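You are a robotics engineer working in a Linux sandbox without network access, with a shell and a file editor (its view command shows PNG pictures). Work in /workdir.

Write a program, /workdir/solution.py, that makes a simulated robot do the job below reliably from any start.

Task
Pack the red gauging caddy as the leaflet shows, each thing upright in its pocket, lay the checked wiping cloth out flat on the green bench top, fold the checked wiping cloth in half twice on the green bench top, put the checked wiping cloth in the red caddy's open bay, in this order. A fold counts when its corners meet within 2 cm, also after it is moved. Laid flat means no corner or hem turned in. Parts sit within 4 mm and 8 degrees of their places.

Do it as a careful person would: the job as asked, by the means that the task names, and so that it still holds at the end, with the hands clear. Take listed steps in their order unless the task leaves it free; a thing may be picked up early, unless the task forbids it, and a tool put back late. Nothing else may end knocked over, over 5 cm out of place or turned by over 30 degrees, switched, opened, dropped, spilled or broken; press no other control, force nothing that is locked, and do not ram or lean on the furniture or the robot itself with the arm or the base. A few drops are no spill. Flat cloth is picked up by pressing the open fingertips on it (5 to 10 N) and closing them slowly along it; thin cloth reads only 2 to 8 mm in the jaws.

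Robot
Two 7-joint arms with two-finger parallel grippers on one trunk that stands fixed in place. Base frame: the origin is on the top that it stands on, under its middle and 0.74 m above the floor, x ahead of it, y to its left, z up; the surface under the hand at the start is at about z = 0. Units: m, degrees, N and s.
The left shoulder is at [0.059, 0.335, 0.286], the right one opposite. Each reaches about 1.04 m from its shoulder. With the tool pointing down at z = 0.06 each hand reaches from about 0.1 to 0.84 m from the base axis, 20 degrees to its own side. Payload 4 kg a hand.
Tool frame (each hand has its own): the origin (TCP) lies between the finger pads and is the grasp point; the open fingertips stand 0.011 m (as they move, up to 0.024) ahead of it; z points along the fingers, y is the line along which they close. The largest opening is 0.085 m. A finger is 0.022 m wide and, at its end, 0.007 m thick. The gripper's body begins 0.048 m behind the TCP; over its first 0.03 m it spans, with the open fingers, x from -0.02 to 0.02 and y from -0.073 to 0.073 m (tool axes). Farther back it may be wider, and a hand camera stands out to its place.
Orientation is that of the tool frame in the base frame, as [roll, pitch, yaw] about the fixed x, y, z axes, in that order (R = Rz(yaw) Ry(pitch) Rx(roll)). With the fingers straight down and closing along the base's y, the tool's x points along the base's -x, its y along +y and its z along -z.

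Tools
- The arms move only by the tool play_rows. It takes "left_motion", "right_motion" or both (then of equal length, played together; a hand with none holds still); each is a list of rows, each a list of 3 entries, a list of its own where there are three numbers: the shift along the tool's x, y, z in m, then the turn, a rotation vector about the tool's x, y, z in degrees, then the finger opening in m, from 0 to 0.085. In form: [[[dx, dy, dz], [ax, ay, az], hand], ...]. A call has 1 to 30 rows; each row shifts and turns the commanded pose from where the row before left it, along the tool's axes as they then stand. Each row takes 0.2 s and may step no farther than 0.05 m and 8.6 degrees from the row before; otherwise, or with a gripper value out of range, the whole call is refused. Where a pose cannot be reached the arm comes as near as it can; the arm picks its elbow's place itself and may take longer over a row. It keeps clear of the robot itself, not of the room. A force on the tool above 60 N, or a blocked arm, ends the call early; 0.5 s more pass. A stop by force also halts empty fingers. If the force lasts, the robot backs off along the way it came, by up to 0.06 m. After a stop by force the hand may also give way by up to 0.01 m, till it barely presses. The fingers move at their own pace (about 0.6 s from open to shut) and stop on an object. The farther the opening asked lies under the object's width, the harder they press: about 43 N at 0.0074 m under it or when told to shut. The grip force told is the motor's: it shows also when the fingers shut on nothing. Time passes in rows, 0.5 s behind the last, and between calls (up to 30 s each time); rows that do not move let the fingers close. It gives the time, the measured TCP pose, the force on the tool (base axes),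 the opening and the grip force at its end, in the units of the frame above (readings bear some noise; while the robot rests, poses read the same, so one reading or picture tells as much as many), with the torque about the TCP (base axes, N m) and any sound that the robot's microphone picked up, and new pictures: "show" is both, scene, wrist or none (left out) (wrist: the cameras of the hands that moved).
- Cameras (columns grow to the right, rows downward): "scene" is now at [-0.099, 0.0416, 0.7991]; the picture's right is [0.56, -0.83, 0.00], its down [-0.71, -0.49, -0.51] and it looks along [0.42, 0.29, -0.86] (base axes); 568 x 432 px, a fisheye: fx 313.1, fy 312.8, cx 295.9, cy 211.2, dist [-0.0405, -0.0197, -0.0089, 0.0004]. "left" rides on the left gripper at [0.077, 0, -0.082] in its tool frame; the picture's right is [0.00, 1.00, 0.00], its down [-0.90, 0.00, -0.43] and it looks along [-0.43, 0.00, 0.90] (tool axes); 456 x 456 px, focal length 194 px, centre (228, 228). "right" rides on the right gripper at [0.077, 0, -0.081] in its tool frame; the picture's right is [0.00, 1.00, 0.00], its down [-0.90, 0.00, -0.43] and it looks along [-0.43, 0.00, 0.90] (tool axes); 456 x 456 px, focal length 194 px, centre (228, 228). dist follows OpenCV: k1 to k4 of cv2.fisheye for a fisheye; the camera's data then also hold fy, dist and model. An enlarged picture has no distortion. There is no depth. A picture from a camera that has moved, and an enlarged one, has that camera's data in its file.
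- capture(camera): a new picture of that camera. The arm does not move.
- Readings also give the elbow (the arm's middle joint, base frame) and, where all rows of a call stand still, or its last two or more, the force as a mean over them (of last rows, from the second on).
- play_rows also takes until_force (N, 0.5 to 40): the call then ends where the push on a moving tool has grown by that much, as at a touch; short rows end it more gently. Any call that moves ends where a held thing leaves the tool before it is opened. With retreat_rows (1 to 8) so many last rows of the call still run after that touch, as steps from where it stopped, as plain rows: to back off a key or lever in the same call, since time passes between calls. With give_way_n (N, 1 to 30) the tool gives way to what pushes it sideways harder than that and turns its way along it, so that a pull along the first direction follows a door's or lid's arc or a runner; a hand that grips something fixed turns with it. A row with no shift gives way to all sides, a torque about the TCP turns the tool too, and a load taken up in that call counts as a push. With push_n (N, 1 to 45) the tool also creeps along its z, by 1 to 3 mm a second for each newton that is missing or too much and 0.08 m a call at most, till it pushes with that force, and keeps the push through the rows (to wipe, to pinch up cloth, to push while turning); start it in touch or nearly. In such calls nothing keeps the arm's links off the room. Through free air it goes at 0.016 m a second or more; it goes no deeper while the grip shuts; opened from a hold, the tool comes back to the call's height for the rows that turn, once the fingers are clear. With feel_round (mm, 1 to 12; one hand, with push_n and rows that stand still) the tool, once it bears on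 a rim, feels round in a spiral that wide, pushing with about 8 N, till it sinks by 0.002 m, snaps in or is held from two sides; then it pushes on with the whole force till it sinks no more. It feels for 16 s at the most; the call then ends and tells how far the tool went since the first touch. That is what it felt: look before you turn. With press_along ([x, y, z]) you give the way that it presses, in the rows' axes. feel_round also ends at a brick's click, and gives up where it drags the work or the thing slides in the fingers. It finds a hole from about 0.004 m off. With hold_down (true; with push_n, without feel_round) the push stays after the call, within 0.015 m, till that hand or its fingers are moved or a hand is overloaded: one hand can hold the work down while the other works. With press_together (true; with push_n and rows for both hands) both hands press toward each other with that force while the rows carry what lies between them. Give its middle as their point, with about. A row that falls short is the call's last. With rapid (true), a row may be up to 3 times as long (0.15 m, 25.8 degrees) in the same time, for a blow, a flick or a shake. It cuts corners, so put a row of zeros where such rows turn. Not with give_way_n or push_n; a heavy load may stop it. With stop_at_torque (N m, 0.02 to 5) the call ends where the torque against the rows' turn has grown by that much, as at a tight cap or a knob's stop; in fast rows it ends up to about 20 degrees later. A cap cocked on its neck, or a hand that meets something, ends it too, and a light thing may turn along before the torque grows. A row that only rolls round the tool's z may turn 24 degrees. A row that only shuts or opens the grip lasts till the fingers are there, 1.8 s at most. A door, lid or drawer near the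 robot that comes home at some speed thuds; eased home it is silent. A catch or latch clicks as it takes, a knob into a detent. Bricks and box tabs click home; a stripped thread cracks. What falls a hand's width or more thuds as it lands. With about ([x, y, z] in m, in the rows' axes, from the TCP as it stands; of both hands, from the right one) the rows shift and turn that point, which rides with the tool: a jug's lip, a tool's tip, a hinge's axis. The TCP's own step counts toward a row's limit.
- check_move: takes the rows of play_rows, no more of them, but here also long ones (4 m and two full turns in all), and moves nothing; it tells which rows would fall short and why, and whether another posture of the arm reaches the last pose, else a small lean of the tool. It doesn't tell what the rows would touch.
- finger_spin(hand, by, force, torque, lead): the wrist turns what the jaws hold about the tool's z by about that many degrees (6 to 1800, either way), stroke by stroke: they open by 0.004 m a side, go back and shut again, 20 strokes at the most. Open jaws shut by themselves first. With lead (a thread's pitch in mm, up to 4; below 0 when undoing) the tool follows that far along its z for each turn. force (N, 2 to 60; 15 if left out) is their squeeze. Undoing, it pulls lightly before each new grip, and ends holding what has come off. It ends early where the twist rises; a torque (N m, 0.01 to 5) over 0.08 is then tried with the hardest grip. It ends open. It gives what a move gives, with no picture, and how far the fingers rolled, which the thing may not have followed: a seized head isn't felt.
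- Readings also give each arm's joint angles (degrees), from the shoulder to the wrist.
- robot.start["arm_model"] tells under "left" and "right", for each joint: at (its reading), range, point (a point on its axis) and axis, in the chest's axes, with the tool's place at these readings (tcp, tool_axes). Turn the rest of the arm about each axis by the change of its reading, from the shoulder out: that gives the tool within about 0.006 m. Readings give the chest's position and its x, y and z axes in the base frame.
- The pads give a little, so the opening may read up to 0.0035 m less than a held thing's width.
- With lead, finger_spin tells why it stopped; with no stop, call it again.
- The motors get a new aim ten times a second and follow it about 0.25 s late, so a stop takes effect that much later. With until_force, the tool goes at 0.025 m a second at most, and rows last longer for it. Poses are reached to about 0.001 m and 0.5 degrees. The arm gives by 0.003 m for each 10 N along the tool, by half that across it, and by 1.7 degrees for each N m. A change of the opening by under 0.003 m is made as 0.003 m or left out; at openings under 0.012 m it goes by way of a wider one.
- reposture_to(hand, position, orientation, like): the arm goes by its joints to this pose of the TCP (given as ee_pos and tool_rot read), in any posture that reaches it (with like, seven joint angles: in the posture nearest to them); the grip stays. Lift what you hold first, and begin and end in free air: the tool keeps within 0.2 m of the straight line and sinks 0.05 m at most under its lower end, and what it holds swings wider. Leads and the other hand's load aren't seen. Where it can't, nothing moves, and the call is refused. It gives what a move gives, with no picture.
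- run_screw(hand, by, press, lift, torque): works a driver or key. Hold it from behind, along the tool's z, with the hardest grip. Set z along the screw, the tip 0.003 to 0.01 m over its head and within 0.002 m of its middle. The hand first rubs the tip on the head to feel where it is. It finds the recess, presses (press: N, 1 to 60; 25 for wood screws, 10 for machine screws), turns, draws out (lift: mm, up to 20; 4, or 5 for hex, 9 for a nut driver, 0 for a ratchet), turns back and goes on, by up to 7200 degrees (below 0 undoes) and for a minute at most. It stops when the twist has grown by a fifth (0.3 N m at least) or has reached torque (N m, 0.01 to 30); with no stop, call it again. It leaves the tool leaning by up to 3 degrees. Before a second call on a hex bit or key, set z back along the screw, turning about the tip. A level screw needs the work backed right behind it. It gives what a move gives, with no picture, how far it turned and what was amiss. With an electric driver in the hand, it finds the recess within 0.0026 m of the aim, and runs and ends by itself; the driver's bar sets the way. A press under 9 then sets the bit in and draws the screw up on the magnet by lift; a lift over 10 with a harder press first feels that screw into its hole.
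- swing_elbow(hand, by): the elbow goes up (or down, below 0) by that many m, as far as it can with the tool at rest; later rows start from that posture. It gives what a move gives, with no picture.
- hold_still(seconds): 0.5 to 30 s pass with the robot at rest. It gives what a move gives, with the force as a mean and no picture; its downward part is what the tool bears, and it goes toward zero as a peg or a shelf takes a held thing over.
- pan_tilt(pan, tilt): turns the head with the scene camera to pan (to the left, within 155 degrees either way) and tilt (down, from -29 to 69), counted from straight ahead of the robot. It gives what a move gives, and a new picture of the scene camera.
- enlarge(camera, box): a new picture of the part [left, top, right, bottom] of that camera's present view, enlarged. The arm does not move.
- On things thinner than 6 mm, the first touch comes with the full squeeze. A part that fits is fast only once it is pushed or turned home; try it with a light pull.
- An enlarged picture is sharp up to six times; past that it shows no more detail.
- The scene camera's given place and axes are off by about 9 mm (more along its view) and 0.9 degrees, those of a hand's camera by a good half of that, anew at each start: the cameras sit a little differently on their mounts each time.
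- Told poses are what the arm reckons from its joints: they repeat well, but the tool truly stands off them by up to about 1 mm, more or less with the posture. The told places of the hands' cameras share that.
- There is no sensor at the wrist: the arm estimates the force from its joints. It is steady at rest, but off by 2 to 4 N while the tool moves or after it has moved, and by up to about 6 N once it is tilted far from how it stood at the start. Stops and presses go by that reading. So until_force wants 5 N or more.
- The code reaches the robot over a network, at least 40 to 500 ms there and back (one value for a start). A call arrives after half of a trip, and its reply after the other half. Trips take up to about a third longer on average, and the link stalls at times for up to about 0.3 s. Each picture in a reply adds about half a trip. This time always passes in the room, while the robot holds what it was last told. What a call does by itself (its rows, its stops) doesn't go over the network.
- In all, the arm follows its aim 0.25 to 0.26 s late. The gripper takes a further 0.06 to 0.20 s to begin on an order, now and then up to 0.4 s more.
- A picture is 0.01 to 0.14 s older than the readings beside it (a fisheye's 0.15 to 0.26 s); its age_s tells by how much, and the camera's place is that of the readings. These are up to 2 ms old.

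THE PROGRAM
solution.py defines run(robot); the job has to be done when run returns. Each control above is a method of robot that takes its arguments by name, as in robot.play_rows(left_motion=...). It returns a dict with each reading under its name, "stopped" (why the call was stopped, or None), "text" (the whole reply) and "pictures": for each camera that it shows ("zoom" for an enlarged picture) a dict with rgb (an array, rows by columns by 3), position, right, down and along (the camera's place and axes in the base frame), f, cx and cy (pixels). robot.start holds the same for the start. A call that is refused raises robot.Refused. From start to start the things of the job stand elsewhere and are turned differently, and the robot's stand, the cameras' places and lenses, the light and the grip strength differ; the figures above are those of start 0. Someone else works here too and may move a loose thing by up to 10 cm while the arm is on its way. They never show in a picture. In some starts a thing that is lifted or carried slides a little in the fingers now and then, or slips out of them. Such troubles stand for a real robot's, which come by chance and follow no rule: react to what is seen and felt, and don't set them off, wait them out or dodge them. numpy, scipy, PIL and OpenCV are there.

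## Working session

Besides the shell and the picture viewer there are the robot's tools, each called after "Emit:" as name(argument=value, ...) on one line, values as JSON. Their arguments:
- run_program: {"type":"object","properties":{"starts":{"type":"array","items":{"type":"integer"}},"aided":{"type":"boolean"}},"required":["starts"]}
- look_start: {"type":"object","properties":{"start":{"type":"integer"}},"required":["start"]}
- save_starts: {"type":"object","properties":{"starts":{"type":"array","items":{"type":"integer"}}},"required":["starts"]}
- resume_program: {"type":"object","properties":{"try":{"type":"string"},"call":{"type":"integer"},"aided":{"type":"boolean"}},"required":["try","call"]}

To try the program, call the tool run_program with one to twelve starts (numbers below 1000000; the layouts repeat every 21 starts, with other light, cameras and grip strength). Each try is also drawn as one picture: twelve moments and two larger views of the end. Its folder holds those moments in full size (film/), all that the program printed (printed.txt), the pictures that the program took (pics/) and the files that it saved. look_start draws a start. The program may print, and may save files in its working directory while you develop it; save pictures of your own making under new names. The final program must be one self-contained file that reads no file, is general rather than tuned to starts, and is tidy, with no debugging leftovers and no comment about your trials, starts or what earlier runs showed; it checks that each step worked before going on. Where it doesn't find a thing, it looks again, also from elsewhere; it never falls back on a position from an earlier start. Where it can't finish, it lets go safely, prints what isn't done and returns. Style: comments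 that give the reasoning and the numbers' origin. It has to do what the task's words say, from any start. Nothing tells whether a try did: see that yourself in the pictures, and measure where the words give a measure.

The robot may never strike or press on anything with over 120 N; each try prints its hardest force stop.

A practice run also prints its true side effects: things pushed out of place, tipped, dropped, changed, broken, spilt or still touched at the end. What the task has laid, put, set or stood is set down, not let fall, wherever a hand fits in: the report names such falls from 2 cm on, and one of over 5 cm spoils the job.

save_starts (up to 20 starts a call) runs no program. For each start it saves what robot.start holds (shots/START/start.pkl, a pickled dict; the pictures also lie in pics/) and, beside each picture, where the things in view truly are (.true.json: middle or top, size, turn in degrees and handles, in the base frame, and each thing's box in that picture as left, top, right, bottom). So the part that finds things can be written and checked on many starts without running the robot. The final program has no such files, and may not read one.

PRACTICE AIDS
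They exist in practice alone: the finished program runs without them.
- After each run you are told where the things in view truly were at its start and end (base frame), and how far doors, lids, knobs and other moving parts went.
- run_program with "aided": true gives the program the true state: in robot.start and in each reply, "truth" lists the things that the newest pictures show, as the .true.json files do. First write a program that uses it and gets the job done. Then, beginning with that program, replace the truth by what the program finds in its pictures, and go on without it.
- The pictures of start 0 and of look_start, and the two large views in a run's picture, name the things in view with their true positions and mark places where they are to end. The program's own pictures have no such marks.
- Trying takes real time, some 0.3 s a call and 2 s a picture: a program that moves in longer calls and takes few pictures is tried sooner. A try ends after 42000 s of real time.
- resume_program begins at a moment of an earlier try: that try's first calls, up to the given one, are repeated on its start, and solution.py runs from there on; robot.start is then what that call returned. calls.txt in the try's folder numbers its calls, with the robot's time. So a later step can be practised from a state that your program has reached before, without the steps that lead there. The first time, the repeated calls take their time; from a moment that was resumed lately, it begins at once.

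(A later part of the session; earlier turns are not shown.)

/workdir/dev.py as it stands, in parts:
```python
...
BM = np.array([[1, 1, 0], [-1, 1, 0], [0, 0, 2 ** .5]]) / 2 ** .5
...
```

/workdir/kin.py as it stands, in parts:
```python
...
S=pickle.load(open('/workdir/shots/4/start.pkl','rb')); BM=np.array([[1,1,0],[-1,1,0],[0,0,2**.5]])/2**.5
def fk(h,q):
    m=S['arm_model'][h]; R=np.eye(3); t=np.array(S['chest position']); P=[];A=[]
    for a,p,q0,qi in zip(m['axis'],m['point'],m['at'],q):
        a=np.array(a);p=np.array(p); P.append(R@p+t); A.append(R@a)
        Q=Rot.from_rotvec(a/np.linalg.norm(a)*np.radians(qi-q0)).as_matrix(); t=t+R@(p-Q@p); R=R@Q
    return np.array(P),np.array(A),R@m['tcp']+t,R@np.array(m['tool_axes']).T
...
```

```bash
cd /workdir; cat kin.py ik.py | head -90; cat t9.py; cat vt.py | head -40
```

```text
import pickle,numpy as np
from scipy.spatial.transform import Rotation as Rot
np.set_printoptions(precision=3,suppress=True,linewidth=200)
S=pickle.load(open('/workdir/shots/4/start.pkl','rb')); BM=np.array([[1,1,0],[-1,1,0],[0,0,2**.5]])/2**.5
def fk(h,q):
    m=S['arm_model'][h]; R=np.eye(3); t=np.array(S['chest position']); P=[];A=[]
    for a,p,q0,qi in zip(m['axis'],m['point'],m['at'],q):
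        a=np.array(a);p=np.array(p); P.append(R@p+t); A.append(R@a)
        Q=Rot.from_rotvec(a/np.linalg.norm(a)*np.radians(qi-q0)).as_matrix(); t=t+R@(p-Q@p); R=R@Q
    return np.array(P),np.array(A),R@m['tcp']+t,R@np.array(m['tool_axes']).T
if __name__=='__main__':
    for h,q in [('right',[80.3,66.0,52.4,46.0,-46.8,43.9,-0.1]),('right',[78.0,90.0,64.0,2.0,-40.3,55.6,-38.2]),('left',[-42.7,64.8,-11.9,49.7,11.7,66.4,-12.5]),('right',[68.7,60.0,12.6,46.1,2.6,37.4,-21.6]),('right',[78.7,80.9,21.7,12.5,1.0,40,0]),('right',[49.4,68.9,-54.8,43.5,-101.0,-54.4,130.8])]:
        P,A,t,R=fk(h,q); print(h,'elbow',P[3]@BM.T,'wrist',P[5]@BM.T,'dist',np.linalg.norm(P[5]-P[1]).round(3),'tcp',t@BM.T,'z',R[:,2]@BM.T,'x',R[:,0]@BM.T)
from kin import *
from scipy.optimize import least_squares
exec(open('/workdir/src/p0.py').read())
np.set_printoptions(precision=3,suppress=True,linewidth=200)
def uv(u,v,z=0): return np.array([u,v,z])@BM
def ik(h,p,R,like,w=1e-4,fix=None):
    like=np.array(like,float)
    def f(q):
        P,A,t,Q=fk(h,q); e=[(t-p)*1000,Rot.from_matrix(Q@R.T).as_rotvec(degrees=True)*5,(q-like)*w*100]
        if fix is not None: e.append([(q[2]-fix)*10])
        return np.concatenate(e)
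    r=least_squares(f,like); P,A,t,Q=fk(h,r.x); return r.x,P,length(t-p)
def seg(a,b,c):
    s=np.clip((c-a)@(b-a)/((b-a)@(b-a)),0,1); return length(a+s*(b-a)-c)
def pole(P): return min(seg(flat(P[i]),flat(P[j]),np.array([-.02,0,0])) for i,j in((1,3),(3,5)))
def fingers_at(point, rot, opening=0.0): return point - rot[:, 2] * fingertip(opening) + UP * 0.011 * abs(rot[2, 0])
if __name__=='__main__':
  for back,lean in((.28,43),(.2,38),(.12,43),(0,43)):
    R=attitude(58+180,-towards(58)*lean); p=fingers_at(uv(.648,.085),R)-R[:,2]*back
    q,P,e=ik('right',p,R,[65,40,25,85,-30,35,13]); print(back,lean,'nearest',q.round(0),'pole %.3f'%pole(P))
    q=[75,50,0,60,0,30,-20]
    for j3 in(-20,0,20,40):
        q,P,e=ik('right',p,R,q,fix=j3); print('   ',q.round(0),'elbow',P[3]@BM.T,'pole %.3f'%pole(P),'e %.3f'%e)
from vt import *
globals().update(load('p0','p1','p2','p3')); np.set_printoptions(precision=1,suppress=True,linewidth=200)
K={k.name:k for k,_,_ in POCKETS}; seen=set(); rng=np.random.default_rng(1); tot={}
for d in sorted(glob.glob('shots/*'),key=lambda d:int(d[6:])):
    if int(d[6:])%21 in seen: continue
    seen.add(int(d[6:])%21)
    S=pickle.load(open(d+'/start.pkl','rb')); T=json.load(open(d+'/pics/000_scene.true.json'))['things']
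    class R: start=dict(S)
    rig=Rig(R); w=Packer(rig); lf=[t for t in T if t['name']=='leaflet'][0]; out=[]; t0=time.time()
    for rep in range(3):
        w.room=room=Room(Bench(45,-.24,1.24,-.42,.28),Place(np.array([.269,.375,0]),45),Place(flat(lf['centre']),lf['yaw']+180)); w.room.holder=np.array([.117,-.018,0])
        room.things=[Thing(K[t['name']],Place(flat(t['centre'])+UP*t['foot_top_z'][0],t['yaw'])) for t in T if t['name'] in K]
        n=rng.integers(8)
        for step in range(n+1):
            c=[t for t in room.things if t.kind is POCKETS[step][0] and not t.packed]
            if not c: continue
            t=c[0]
            if step<n: t.place=Place(w.seat(step),45); t.packed=True
        if t.packed: continue
        t.kind=FALLEN[t.kind][rng.integers(len(FALLEN[t.kind]))]; home=flat(t.place.at)
        for _ in range(100):
            t.place=Place(home+flat(rng.normal(0,.04,3)),rng.uniform(0,360))
            if room.clearance([np.zeros(3)],np.eye(3)[None],np.column_stack([t.place.world(t.kind.body),t.kind.body[:,0]*0]),low=True,but=t)[0]>0: break
        G=home+patch((-.4,.4),(-.4,.4),0,21); free=room.gaps(G+UP*.03,)*0+np.min([box_gap(G,room.caddy,.101,.172,1),room.leaflet_gap(G),.28-G@room.bench.v,G@room.bench.v+.42,G@room.bench.u+.24,.62-G@room.bench.u]+[x.gap(G) for x in room.things],0)-.015
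        spots=sorted([(s,min(f,.09)-.1*length(s-t.place.at)) for s,f in zip(G,free) if f>.04 and min(length(flat(s-b)) for b in (POLE_AXIS,*SHOULDER.values()))>.17],key=lambda s:-s[1])[:60]
        r='NONE'
        for g,rights in w.pickups(t)[:30]:
            L=[(0,)+x for x in w.landings(t,g,rights,spots)]
            if L:
                way=w.carrying(t,g,(g.on(t)[0]+UP*.11,g.on(t)[1]),L[0][1]); gap=room.clearance([p for p,_,_ in way[:-1]],np.array([r for _,r,_ in way[:-1]]),g.loaded_balls(t),but=t).min()
                r='%s %s%d n%d d%.2f g%.0f'%('UP' if rights else 'relay',g.hand[0],g.tilt,len(L),length(L[0][2]-t.place.at),gap*1000); break
        tot[r.split()[0]]=tot.get(r.split()[0],0)+1; out.append(t.kind.name[-6:]+' '+r)
    print(d[6:],' | '.join(out),round(time.time()-t0,1))
print(tot)
# offline helpers for vision tests
import json,pickle,glob,sys,time
src=''.join(open('/workdir/src/%s.py'%n).read() for n in sys.argv[1].split(',')) if False else None
def load(*names):
    g={}
    exec(compile(''.join(open('/workdir/src/%s.py'%n).read() for n in names),'/tmp/all.py','exec'),g); open('/tmp/all.py','w').write(''.join(open('/workdir/src/%s.py'%n).read() for n in names)); return g
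```

```bash
cd /workdir; cat > /tmp/k.py <<'E'
import sys; sys.path.insert(0,'/workdir')
from kin import *
for h,q in [('right',[-5,26,-66,116,-36,35,91]),('right',[2,49,-72,119,16,17,46]),('left',[47,50,-35,141,136,97,-164]),('right',[170,46,34,143,28,60,-160]),('right',[96,31,-14,102,67,91,-110])]:
    P,A,t,R=fk(h,q); print(h,q,'elbow',P[3],'uv',P[3]@BM.T,'wrist',P[5],P[5]@BM.T,'tcp',t,'z',R[:,2])
print(S['arm_model']['right']['range'],S['arm_model']['left']['range'])
print(S['arm_model']['right']['point'],S['arm_model']['right']['axis'])
E
python /tmp/k.py; cat runs/030_start100/printed.txt | head; grep -B3 -A3 "blocked" runs/030_start89/log.txt | grep -v "TRUE bottle" | cut -c1-200 | head -30;  grep -h "set_down" runs/0[23]*/log.txt | grep -v "lean [0-4]\?[0-9] " | cut -c1-120
```

```text
right [-5, 26, -66, 116, -36, 35, 91] elbow [ 0.238 -0.355  0.666] uv [-0.083 -0.419  0.666] wrist [ 0.298 -0.098  0.495] [ 0.141 -0.28   0.495] tcp [0.185 0.105 0.292] z [-0.366  0.658 -0.658]
right [2, 49, -72, 119, 16, 17, 46] elbow [ 0.374 -0.329  0.566] uv [ 0.032 -0.497  0.566] wrist [ 0.301 -0.068  0.407] [ 0.165 -0.261  0.407] tcp [0.188 0.127 0.195] z [-0.365  0.629 -0.687]
left [47, 50, -35, 141, 136, 97, -164] elbow [0.283 0.1   0.559] uv [ 0.271 -0.129  0.559] wrist [0.138 0.082 0.281] [ 0.155 -0.04   0.281] tcp [ 0.399 -0.066  0.202] z [ 0.842 -0.477 -0.254]
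right [170, 46, 34, 143, 28, 60, -160] elbow [-0.239 -0.271  0.575] uv [-0.361 -0.022  0.575] wrist [-0.154 -0.184  0.286] [-0.239 -0.021  0.286] tcp [ 0.146 -0.186  0.208] z [ 0.969 -0.004 -0.249]
right [96, 31, -14, 102, 67, 91, -110] elbow [ 0.043 -0.115  0.647] uv [-0.051 -0.112  0.647] wrist [-0.06   0.096  0.438] [0.025 0.11  0.438] tcp [0.225 0.099 0.317] z [ 0.921  0.011 -0.39 ]
[[-175.0, 175.0], [-126.0, 126.0], [-175.0, 175.0], [2.0, 145.0], [-175.0, 175.0], [-117.0, 117.0], [-175.0, 175.0]] [[-175.0, 175.0], [-126.0, 126.0], [-175.0, 175.0], [2.0, 145.0], [-175.0, 175.0], [-117.0, 117.0], [-175.0, 175.0]]
[[0.06, -0.33, -0.1283], [0.0639, -0.3337, 0.0], [0.159, -0.2435, 0.1647], [0.2448, -0.1445, 0.3294], [0.381, 0.0085, 0.2902], [0.4524, 0.0841, 0.2703], [0.452, 0.0841, 0.1028]] [[0.0, 0.0, 1.0], [-0.7228, 0.691, 0.0], [-0.43, -0.4498, -0.7828], [-0.7255, 0.6882, 0.0031], [-0.6755, -0.7129, 0.1882], [-0.7258, 0.6879, 0.0005], [0.0016, 0.001, 1.0]]
528.0 take <safety torch 163.1,18.8,0.0> G(right tip2 sl8 tilt-15 264>0 m29.5) -> True
529.0    TRUE safety torch 163.0,14.0,126.0 > 162.0,14.0,153.0 tilt 88 yaw -112.0 foot 0.135
532.8    TRUE safety torch 162.0,14.0,153.0 > 168.0,127.0,152.0 tilt 26 yaw -62.0 foot 0.1
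532.8    #288 right  173.3,120.9,165.1 w 26.7 F [-0.4 -2.6  0.7] stopped in row 11 (right hand): the arm was blocked (upper arm on some
534.1    TRUE safety torch 168.0,127.0,152.0 > 169.0,130.0,153.0 tilt 24 yaw -62.0 foot 0.1
534.1    #289 right  174.4,123.7,165.0 w 26.7 F [-1.3 -2.4 -0.3] stopped in row 3 (right hand): the arm was blocked (upper arm on somet
535.4    TRUE safety torch 169.0,130.0,153.0 > 167.0,132.0,155.0 tilt 23 yaw -61.0 foot 0.103
535.4    #290 right  172.1,125.7,167.5 w 26.7 F [ 0.2 -1.  -0.2] stopped in row 3 (right hand): the arm was blocked (upper arm on somet
537.4    TRUE safety torch 167.0,132.0,155.0 > 168.0,133.0,132.0 tilt 23 yaw -62.0 foot 0.08
537.4    #291 right  172.8,126.5,144.4 w 26.7 F [-1.3 -1.1  1. ] stopped in row 2 (right hand): the arm was blocked (upper arm on somet
539.7    TRUE safety torch 168.0,133.0,132.0 > 168.0,135.0,104.0 tilt 23 yaw -62.0 foot 0.052
539.7    #292 right  173.0,128.0,116.3 w 26.7 F [-0.8 -0.8 -1.2] stopped in row 3 (right hand): the arm was blocked (upper arm on somet
541.3    TRUE safety torch 168.0,135.0,104.0 > 153.0,170.0,15.0 tilt 88 yaw 4.0 foot -0.004
544.0 set_down 189.0,148.6,56.4 heading -60 lean 75 [ -2.  36. -74. 116. -18.  26.  72.]
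553.7    strays #298 rch/F0 0.991 y111 |  torch 0.531 y0 |  torch 0.388 y0 | rch/F0 0.332 y-45
219.1 set_down 317.7,-57.5,40.9 heading 150 lean 50 [  52.   30.  -35.  136.  112.   56. -150.]
419.7 set_down 214.7,104.2,52.0 heading -60 lean 75 [ -5.  26. -66. 116. -36.  35.  91.]
523.6 set_down 174.8,146.5,52.0 heading -60 lean 75 [  2.  49. -72. 119.  16.  17.  46.]
632.4 set_down 394.6,-69.9,52.0 heading 150 lean 75 [  47.   50.  -35.  141.  136.   97. -164.]
209.4 set_down 273.6,-143.6,37.5 heading 90 lean 75 [  9.  61. -41. 137.  40. -55.  34.]
380.2 set_down 58.6,159.0,35.3 heading 180 lean 75 [ 162.   52.   16.  126.   24.   72. -167.]
612.8 set_down 226.4,95.7,52.0 heading 180 lean 75 [  96.   31.  -14.  102.   67.   91. -110.]
735.4 set_down 285.2,-173.8,52.0 heading 120 lean 75 [  46.   51.  -38.  142.  163.   88. -154.]
393.1 set_down 205.3,65.0,81.5 heading 120 lean 62 [ 58.  49.  -4.  76.   0. 118.  -3.]
224.1 set_down -247.0,66.8,37.5 heading 30 lean 75 [ 62.  88. -78.  83.   8.  63.  96.]
544.0 set_down 189.0,148.6,56.4 heading -60 lean 75 [ -2.  36. -74. 116. -18.  26.  72.]
652.2 set_down 308.6,-92.3,56.4 heading 90 lean 75 [-18.  71. -73. 137.  16. -26.  64.]
182.7 set_down 275.4,-169.6,57.7 heading 90 lean 62 [  4.  50. -65. 130.   2. -25.  51.]
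574.5 set_down 188.2,175.3,81.5 heading 120 lean 62 [ 44.  36. -18.  97.   6. 111.  -6.]
674.6 set_down 134.0,164.9,78.5 heading 180 lean 75 [ 164.   29.   27.  138.   34.   80. -160.]
290.4 set_down 290.2,5.3,61.6 heading -120 lean 50 [ 61.  56.   9.  56.  -2. 118.   8.]
443.5 set_down 165.3,97.3,81.5 heading 120 lean 62 [ 50.  42. -22.  85.   1. 117. -16.]
191.7 set_down 139.4,-184.4,55.3 heading 180 lean 75 [ 170.   46.   34.  143.   28.   60. -160.]
324.2 set_down 307.6,-93.1,52.0 heading 90 lean 75 [ -3.  51. -41. 138.  54. -48.  19.]
419.6 set_down 235.4,77.0,57.4 heading 120 lean 50 [  70.   35.  -34.   90.   52.   88. -136.]
493.3 set_down 234.0,77.1,57.4 heading 120 lean 50 [ 28.  59. -60.  81.  25. 112. -35.]
683.1 set_down 177.7,-176.9,81.5 heading -120 lean 62 [ 74.  35.  26.  99.   0. 110.  16.]
270.5 set_down 189.2,-187.7,52.0 heading 90 lean 75 [ 37.  48. -30. 142.  23. -70.  23.]
388.1 set_down 244.9,47.9,61.6 heading 120 lean 50 [ 51.  47. -14.  74.   7. 110.  -6.]
    self.set_down(thing, grip, goal)
  File "solution.py", line 1471, in set_down
```

```bash
cd /workdir; grep -v "TRUE bottle tilt" runs/030_start94/log.txt | sed -n '/DROPPED fuel/,$p' | cut -c1-200 | head -70
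```

```text
219.0 DROPPED fuel paste tub any top toward -70 -64.5,263.7,63.1
222.3 set_down -11.9,274.2,60.9 heading -0 lean 40 [  38.  -15. -114.  109.    5.  100.   31.]
228.6    untwist left [ 136.  -22. -149.   72.  -11.   89.   13.] > [ 136.  -22. -149.   72.  -11.   89.   13.] True
228.6    untwist left [ 136.  -22. -149.   72.  -11.   89.   13.] > [ 136.  -22. -149.   72.  -11.   89.   13.] True
241.3    strays #137 tub/F0 0.966 y137 | te tub 0.529 y0
244.9    strays #140 tub/F0 0.967 y137 | te tub 0.409 y0
244.9 examine fuel paste tub -22.2,322.3,0.0 True fuel paste tub/F0 (-26.4,327.8,0.0 y137.3) err 0.8,-1.1,0.5 tilt 89 yaw 46.0
244.9 survey [(' torch', '2.0,-0.9'), ('weight', '3.2,-1.2'), ('ometer', '2.5,-0.7'), ('te tub', '-1.4,0.8')] missing [] (552.8,219.0,0.0 y40.7)
244.9 plan 4 [] -> [None None]
251.4    SHORT left -370.0,-111.3,-85.1 [175.5, 30.0, -89.4, 105.5, 24.7, 74.8, -44.4]
252.6    untwist left [172.  26. -95.  93.  20.  88. -41.] > [172.  26. -95.  93.  20.  88. -41.] False
254.1    SHORT left -356.5,-96.6,0.7 [176.0, 21.2, -88.3, 92.1, 15.6, 86.4, -33.7]
254.1 GIVEUP the fallen fuel paste tub cannot be reached
269.2    SHORT left -355.3,-95.6,0.9 [175.1, 20.9, -89.0, 92.5, 15.4, 85.7, -33.6]
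270.2    untwist left [175.  21. -89.  92.  15.  86. -34.] > [175.  21. -89.  92.  15.  86. -34.] False
271.6    SHORT left -355.0,-94.3,0.7 [175.7, 21.1, -88.7, 92.3, 15.6, 85.8, -33.5]
271.6 == spread
272.8    SHORT left -547.3,23.9,55.6 [175.3, 20.7, -89.2, 92.5, 15.4, 85.4, -33.5]
273.7    untwist left [175.  21. -89.  92.  15.  85. -34.] > [175.  21. -89.  92.  15.  85. -34.] False
275.2    SHORT left -543.9,25.3,55.3 [175.8, 20.1, -88.4, 92.5, 14.6, 85.1, -32.4]
277.2    SHORT left -605.3,5.1,55.4 [175.2, 19.9, -88.9, 92.8, 14.5, 84.5, -32.3]
278.2    untwist left [175.  20. -89.  93.  14.  84. -32.] > [175.  20. -89.  93.  14.  84. -32.] False
279.6    SHORT left -605.0,6.6,56.6 [175.7, 19.9, -88.5, 92.5, 14.5, 84.7, -32.4]
279.6 see #158 area 0.68 mid 850,75,0 edge 300.7 byaw 45.5 edge err 18.6
279.6   CL seen  841,134,2 649,182,14 900,4,2 1025,-39,1 open 0.69 top 0.026
279.6   sheet 842,85,0 yaw 17.1 true in sheet 13,47 -156,150 32,-95 138,-172
279.6   flaps ['reach 274 err -9.0,75.5', 'reach 213 err -14.9,-32.5']
281.8    SHORT left -603.1,-16.3,301.1 [175.5, 19.8, -88.9, 92.8, 14.6, 84.1, -32.1]
282.8    untwist left [176.  20. -89.  93.  15.  84. -32.] > [176.  20. -89.  93.  15.  84. -32.] False
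284.4    SHORT left -600.9,-14.6,299.9 [175.3, 15.5, -83.9, 93.3, 10.0, 82.3, -26.8]
284.4 GIVEUP the cloth is out of the left hand's reach
284.4 real 1047.9781985282898
```

```bash
cd /workdir; grep -ln "swing_elbow" *.py runs/*/solution.py 2>/dev/null | head; grep -h "untwist" runs/0[23]*/log.txt | sed -E 's/^ *[0-9.]+ +//' | head -60; grep -h "check \[" runs/030*/log.txt | sed -E 's/^ *[0-9.]+ +//' | cut -c1-130 | head
```

```text
untwist left [-33.  22.  44.  74. -16.  89.  15.] > [-61.  19.   0.  73.  -0.  88.   1.] True
untwist left [-175.  -35.  -85.   83.  -37.   92.   57.] > [-62.  20.  -1.  73.   0.  88.   1.] True
untwist left [-33.  22.  44.  74. -15.  90.  14.] > [-61.  19.   0.  73.   0.  88.   0.] True
untwist left [-33.  22.  44.  74. -15.  90.  14.] > [-60.  20.   0.  73.  -0.  88.   1.] True
untwist left [-35.  22.  40.  73. -14.  90.  13.] > [-61.  19.   0.  73.  -0.  88.   1.] True
untwist left [-33.  22.  43.  74. -15.  90.  14.] > [-61.  20.  -0.  73.  -0.  88.   1.] True
untwist left [-26.  25.  57.  74. -21.  91.  19.] > [-61.  20.   1.  73.  -0.  88.   1.] True
untwist left [-35.  22.  42.  74. -15.  90.  14.] > [-60.  20.   1.  73.  -0.  88.   1.] True
untwist left [-33.  23.  44.  74. -16.  90.  15.] > [-60.  20.   2.  73.  -1.  88.   1.] True
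untwist left [-32.  22.  44.  74. -16.  90.  15.] > [-61.  20.  -0.  73.   0.  88.   0.] True
untwist left [-32.  22.  44.  74. -16.  90.  15.] > [-61.  20.  -0.  72.   0.  88.   0.] True
untwist right [ 81.  34. -73.  72.  61.  99. -96.] > [46. 14.  3. 57. -2. 34.  2.] True
untwist right [  6.  30. -84.  55.  69.  50. -32.] > [45. 14.  1. 57. -2. 34.  2.] True
untwist left [-33.  22.  42.  74. -15.  90.  14.] > [-60.  20.   0.  73.   0.  88.   1.] True
untwist left [-31.  22.  47.  74. -16.  90.  15.] > [-60.  20.   0.  72.  -0.  88.   1.] True
untwist right [ 72.  14.  40.  58. -25.  36.  15.] > [45. 14.  1. 56. -2. 35.  2.] True
untwist left [-32.  22.  46.  74. -16.  90.  15.] > [-61.  20.  -0.  73.   0.  88.   0.] True
untwist left [-33.  22.  44.  74. -15.  90.  14.] > [-60.  20.   2.  73.  -0.  88.   1.] True
untwist left [-35.  22.  41.  74. -14.  89.  13.] > [-61.  20.   0.  73.  -0.  88.   1.] True
untwist left [-34.  22.  42.  74. -14.  90.  14.] > [-60.  20.   1.  73.  -0.  88.   1.] True
untwist left [-33.  22.  44.  74. -15.  90.  14.] > [-61.  19.   0.  73.  -0.  88.   1.] True
untwist left [-175.  -35.  -86.   84.  -36.   91.   22.] > [-62.  20.  -1.  73.   0.  88.   1.] True
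untwist left [-34.  22.  42.  74. -15.  90.  14.] > [-60.  19.   2.  73.  -0.  88.   1.] True
untwist left [-26.  25.  57.  75. -21.  91.  20.] > [-60.  19.   1.  73.  -0.  88.   1.] True
untwist left [-175.  -36.  -84.   83.  -38.   93.   58.] > [-61.  19.  -1.  73.   0.  87.   0.] True
untwist left [ -21.   28.   69.   74.  154.  -94. -155.] > [-60.  20.   1.  73.  -0.  88.   1.] True
untwist right [ 12.  21. -59.  55.  45.  40. -24.] > [44. 14. -0. 56. -1. 35.  1.] True
untwist left [ -21.   28.   67.   75.  154.  -93. -156.] > [-62.  19.  -2.  73.   1.  87.   0.] True
untwist left [-27.  24.  54.  74. -19.  91.  18.] > [-61.  20.  -0.  73.   0.  88.   0.] True
untwist left [-99.  37. -78.  72.  37.  98. -30.] > [-61.  20.  -1.  73.   0.  88.   1.] True
untwist left [ 142.   -4.   18.  129.   45.   96. -152.] > [-60.  19.   0.  73.   0.  87.   1.] True
untwist left [-176.  -35.  -90.   79.  -36.   98.   38.] > [-62.  20.  -2.  73.   0.  88.   0.] True
untwist left [ -21.   29.   68.   74.  153.  -94. -155.] > [-60.  19.   0.  73.   0.  88.   1.] True
untwist right [ 19.  18. -42.  55.  29.  37. -16.] > [44. 14. -0. 56. -0. 35.  0.] True
untwist left [-34.  22.  42.  74. -14.  90.  14.] > [-61.  19.  -0.  73.   0.  87.   1.] True
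untwist left [-34.  22.  41.  74. -14.  89.  13.] > [-60.  20.   1.  73.  -0.  88.   1.] True
untwist left [ 43.  13.  25.  79.  -5.  90. -20.] > [-61.  19.  -0.  73.  -0.  88.   1.] True
untwist left [-32.  22.  44.  74. -15.  89.  15.] > [-60.  19.   1.  73.  -0.  88.   1.] True
untwist left [-99.  43. -87.  71.  44. 102. -36.] > [-61.  20.  -0.  73.   0.  88.   1.] True
untwist left [-18.  31.  75.  75. -30.  95.  28.] > [-60.  19.  -0.  73.  -0.  88.   0.] True
untwist right [  11.   43. -112.   54.  100.   68.  -35.] > [44. 14.  1. 57. -2. 35.  2.] True
untwist right [ 13.  20. -54.  55.  38.  39. -20.] > [45. 14.  1. 56. -1. 35.  1.] True
untwist left [ 77. -33. 106.  75.  32.  95. -26.] > [-60.  20.   0.  73.  -0.  88.   1.] True
untwist left [ 77.  26.  80.  78. -25.  97.  -2.] > [-61.  20.   0.  73.  -0.  88.   1.] True
untwist left [-35.  22.  41.  74. -14.  89.  14.] > [-61.  20.   1.  73.  -0.  88.   1.] True
untwist left [ 136.  -22. -149.   72.  -11.   89.   13.] > [ 136.  -22. -149.   72.  -11.   89.   13.] True
untwist left [ 136.  -22. -149.   72.  -11.   89.   13.] > [ 136.  -22. -149.   72.  -11.   89.   13.] True
untwist left [172.  26. -95.  93.  20.  88. -41.] > [172.  26. -95.  93.  20.  88. -41.] False
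untwist left [175.  21. -89.  92.  15.  86. -34.] > [175.  21. -89.  92.  15.  86. -34.] False
untwist left [175.  21. -89.  92.  15.  85. -34.] > [175.  21. -89.  92.  15.  85. -34.] False
untwist left [175.  20. -89.  93.  14.  84. -32.] > [175.  20. -89.  93.  14.  84. -32.] False
untwist left [176.  20. -89.  93.  15.  84. -32.] > [176.  20. -89.  93.  15.  84. -32.] False
untwist left [-32.  22.  45.  74. -15.  90.  14.] > [-61.  19.  -0.  73.  -0.  88.   1.] True
untwist right [175. -26.  91.  64.  67.  47. -37.] > [46. 14.  3. 57. -3. 35.  2.] True
untwist left [-33.  22.  45.  74. -16.  90.  15.] > [-60.  20.   1.  73.  -1.  88.   1.] True
untwist left [ -21.   30.   70.   74.  152.  -94. -154.] > [ -21.   30.   70.   74.  152.  -94. -154.] True
untwist left [ -21.   30.   70.   74.  152.  -94. -154.] > [-60.  19.   1.  73.  -0.  87.   1.] True
untwist left [96. 16. 27. 73. -7. 93. 12.] > [-61.  20.  -0.  73.   0.  88.   1.] True
untwist left [-26.  25.  57.  74. -21.  91.  20.] > [-61.  20.   0.  73.  -0.  88.   1.] True
untwist left [-100.   44.  -90.   71.   46.  104.  -37.] > [-61.  20.  -1.  73.   0.  88.   0.] True
check ["row 8, 9, 10, 11 (row 8: the arm would meet the robot's body; short by 0.006 m and 0.0 degrees; another post
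check ['row 14, 15, 16 (row 14: joint 4 at its end (1 is at the shoulder); short by 0.018 m and 20.0 degrees; anothe
check ['row 3, 4 (row 3: joint 4 at its end (1 is at the shoulder); short by 0.019 m and 10.0 degrees; another postu
check ['row 4, 5 (row 4: joint 4 at its end (1 is at the shoulder); short by 0.018 m and 12.0 degrees; another postu
check ["row 13, 14, 15 (row 13: the arm would meet the robot's body; short by 0.056 m and 27.0 degrees; another post
check ["row 13, 14, 15 (row 13: the arm would meet the robot's body; short by 0.061 m and 36.0 degrees; another post
check ['row 15, 16, 17, 18, 19, 20, 21 (row 15: joint 1 at its end (1 is at the shoulder); short by 0.136 m and 30.0
check ['row 15, 16, 17, 18, 19, 20, 21 (row 15: joint 1 at its end (1 is at the shoulder); short by 0.112 m and 32.0
check ['row 9, 10, 11, 12, 13, 14, 15, 16, 17, 18, 19, 20, 21 (row 9: joint 1 at its end (1 is at the shoulder); sho
check ['row 14, 15, 16, 17, 18, 19, 20 (row 14: joint 1 at its end (1 is at the shoulder); short by 0.106 m and 32.0
```

```bash
cd /workdir; ls runs/030_start100/film; python -c "
import cv2
a=cv2.imread('runs/030_start100/film.png'); print(a.shape)"
```

```text
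00_0s.png
01_32s.png
02_97s.png
03_140s.png
04_180s.png
05_258s.png
06_370s.png
07_468s.png
08_545s.png
09_639s.png
10_788s.png
11_921s.png
(1000, 1280, 3)
```

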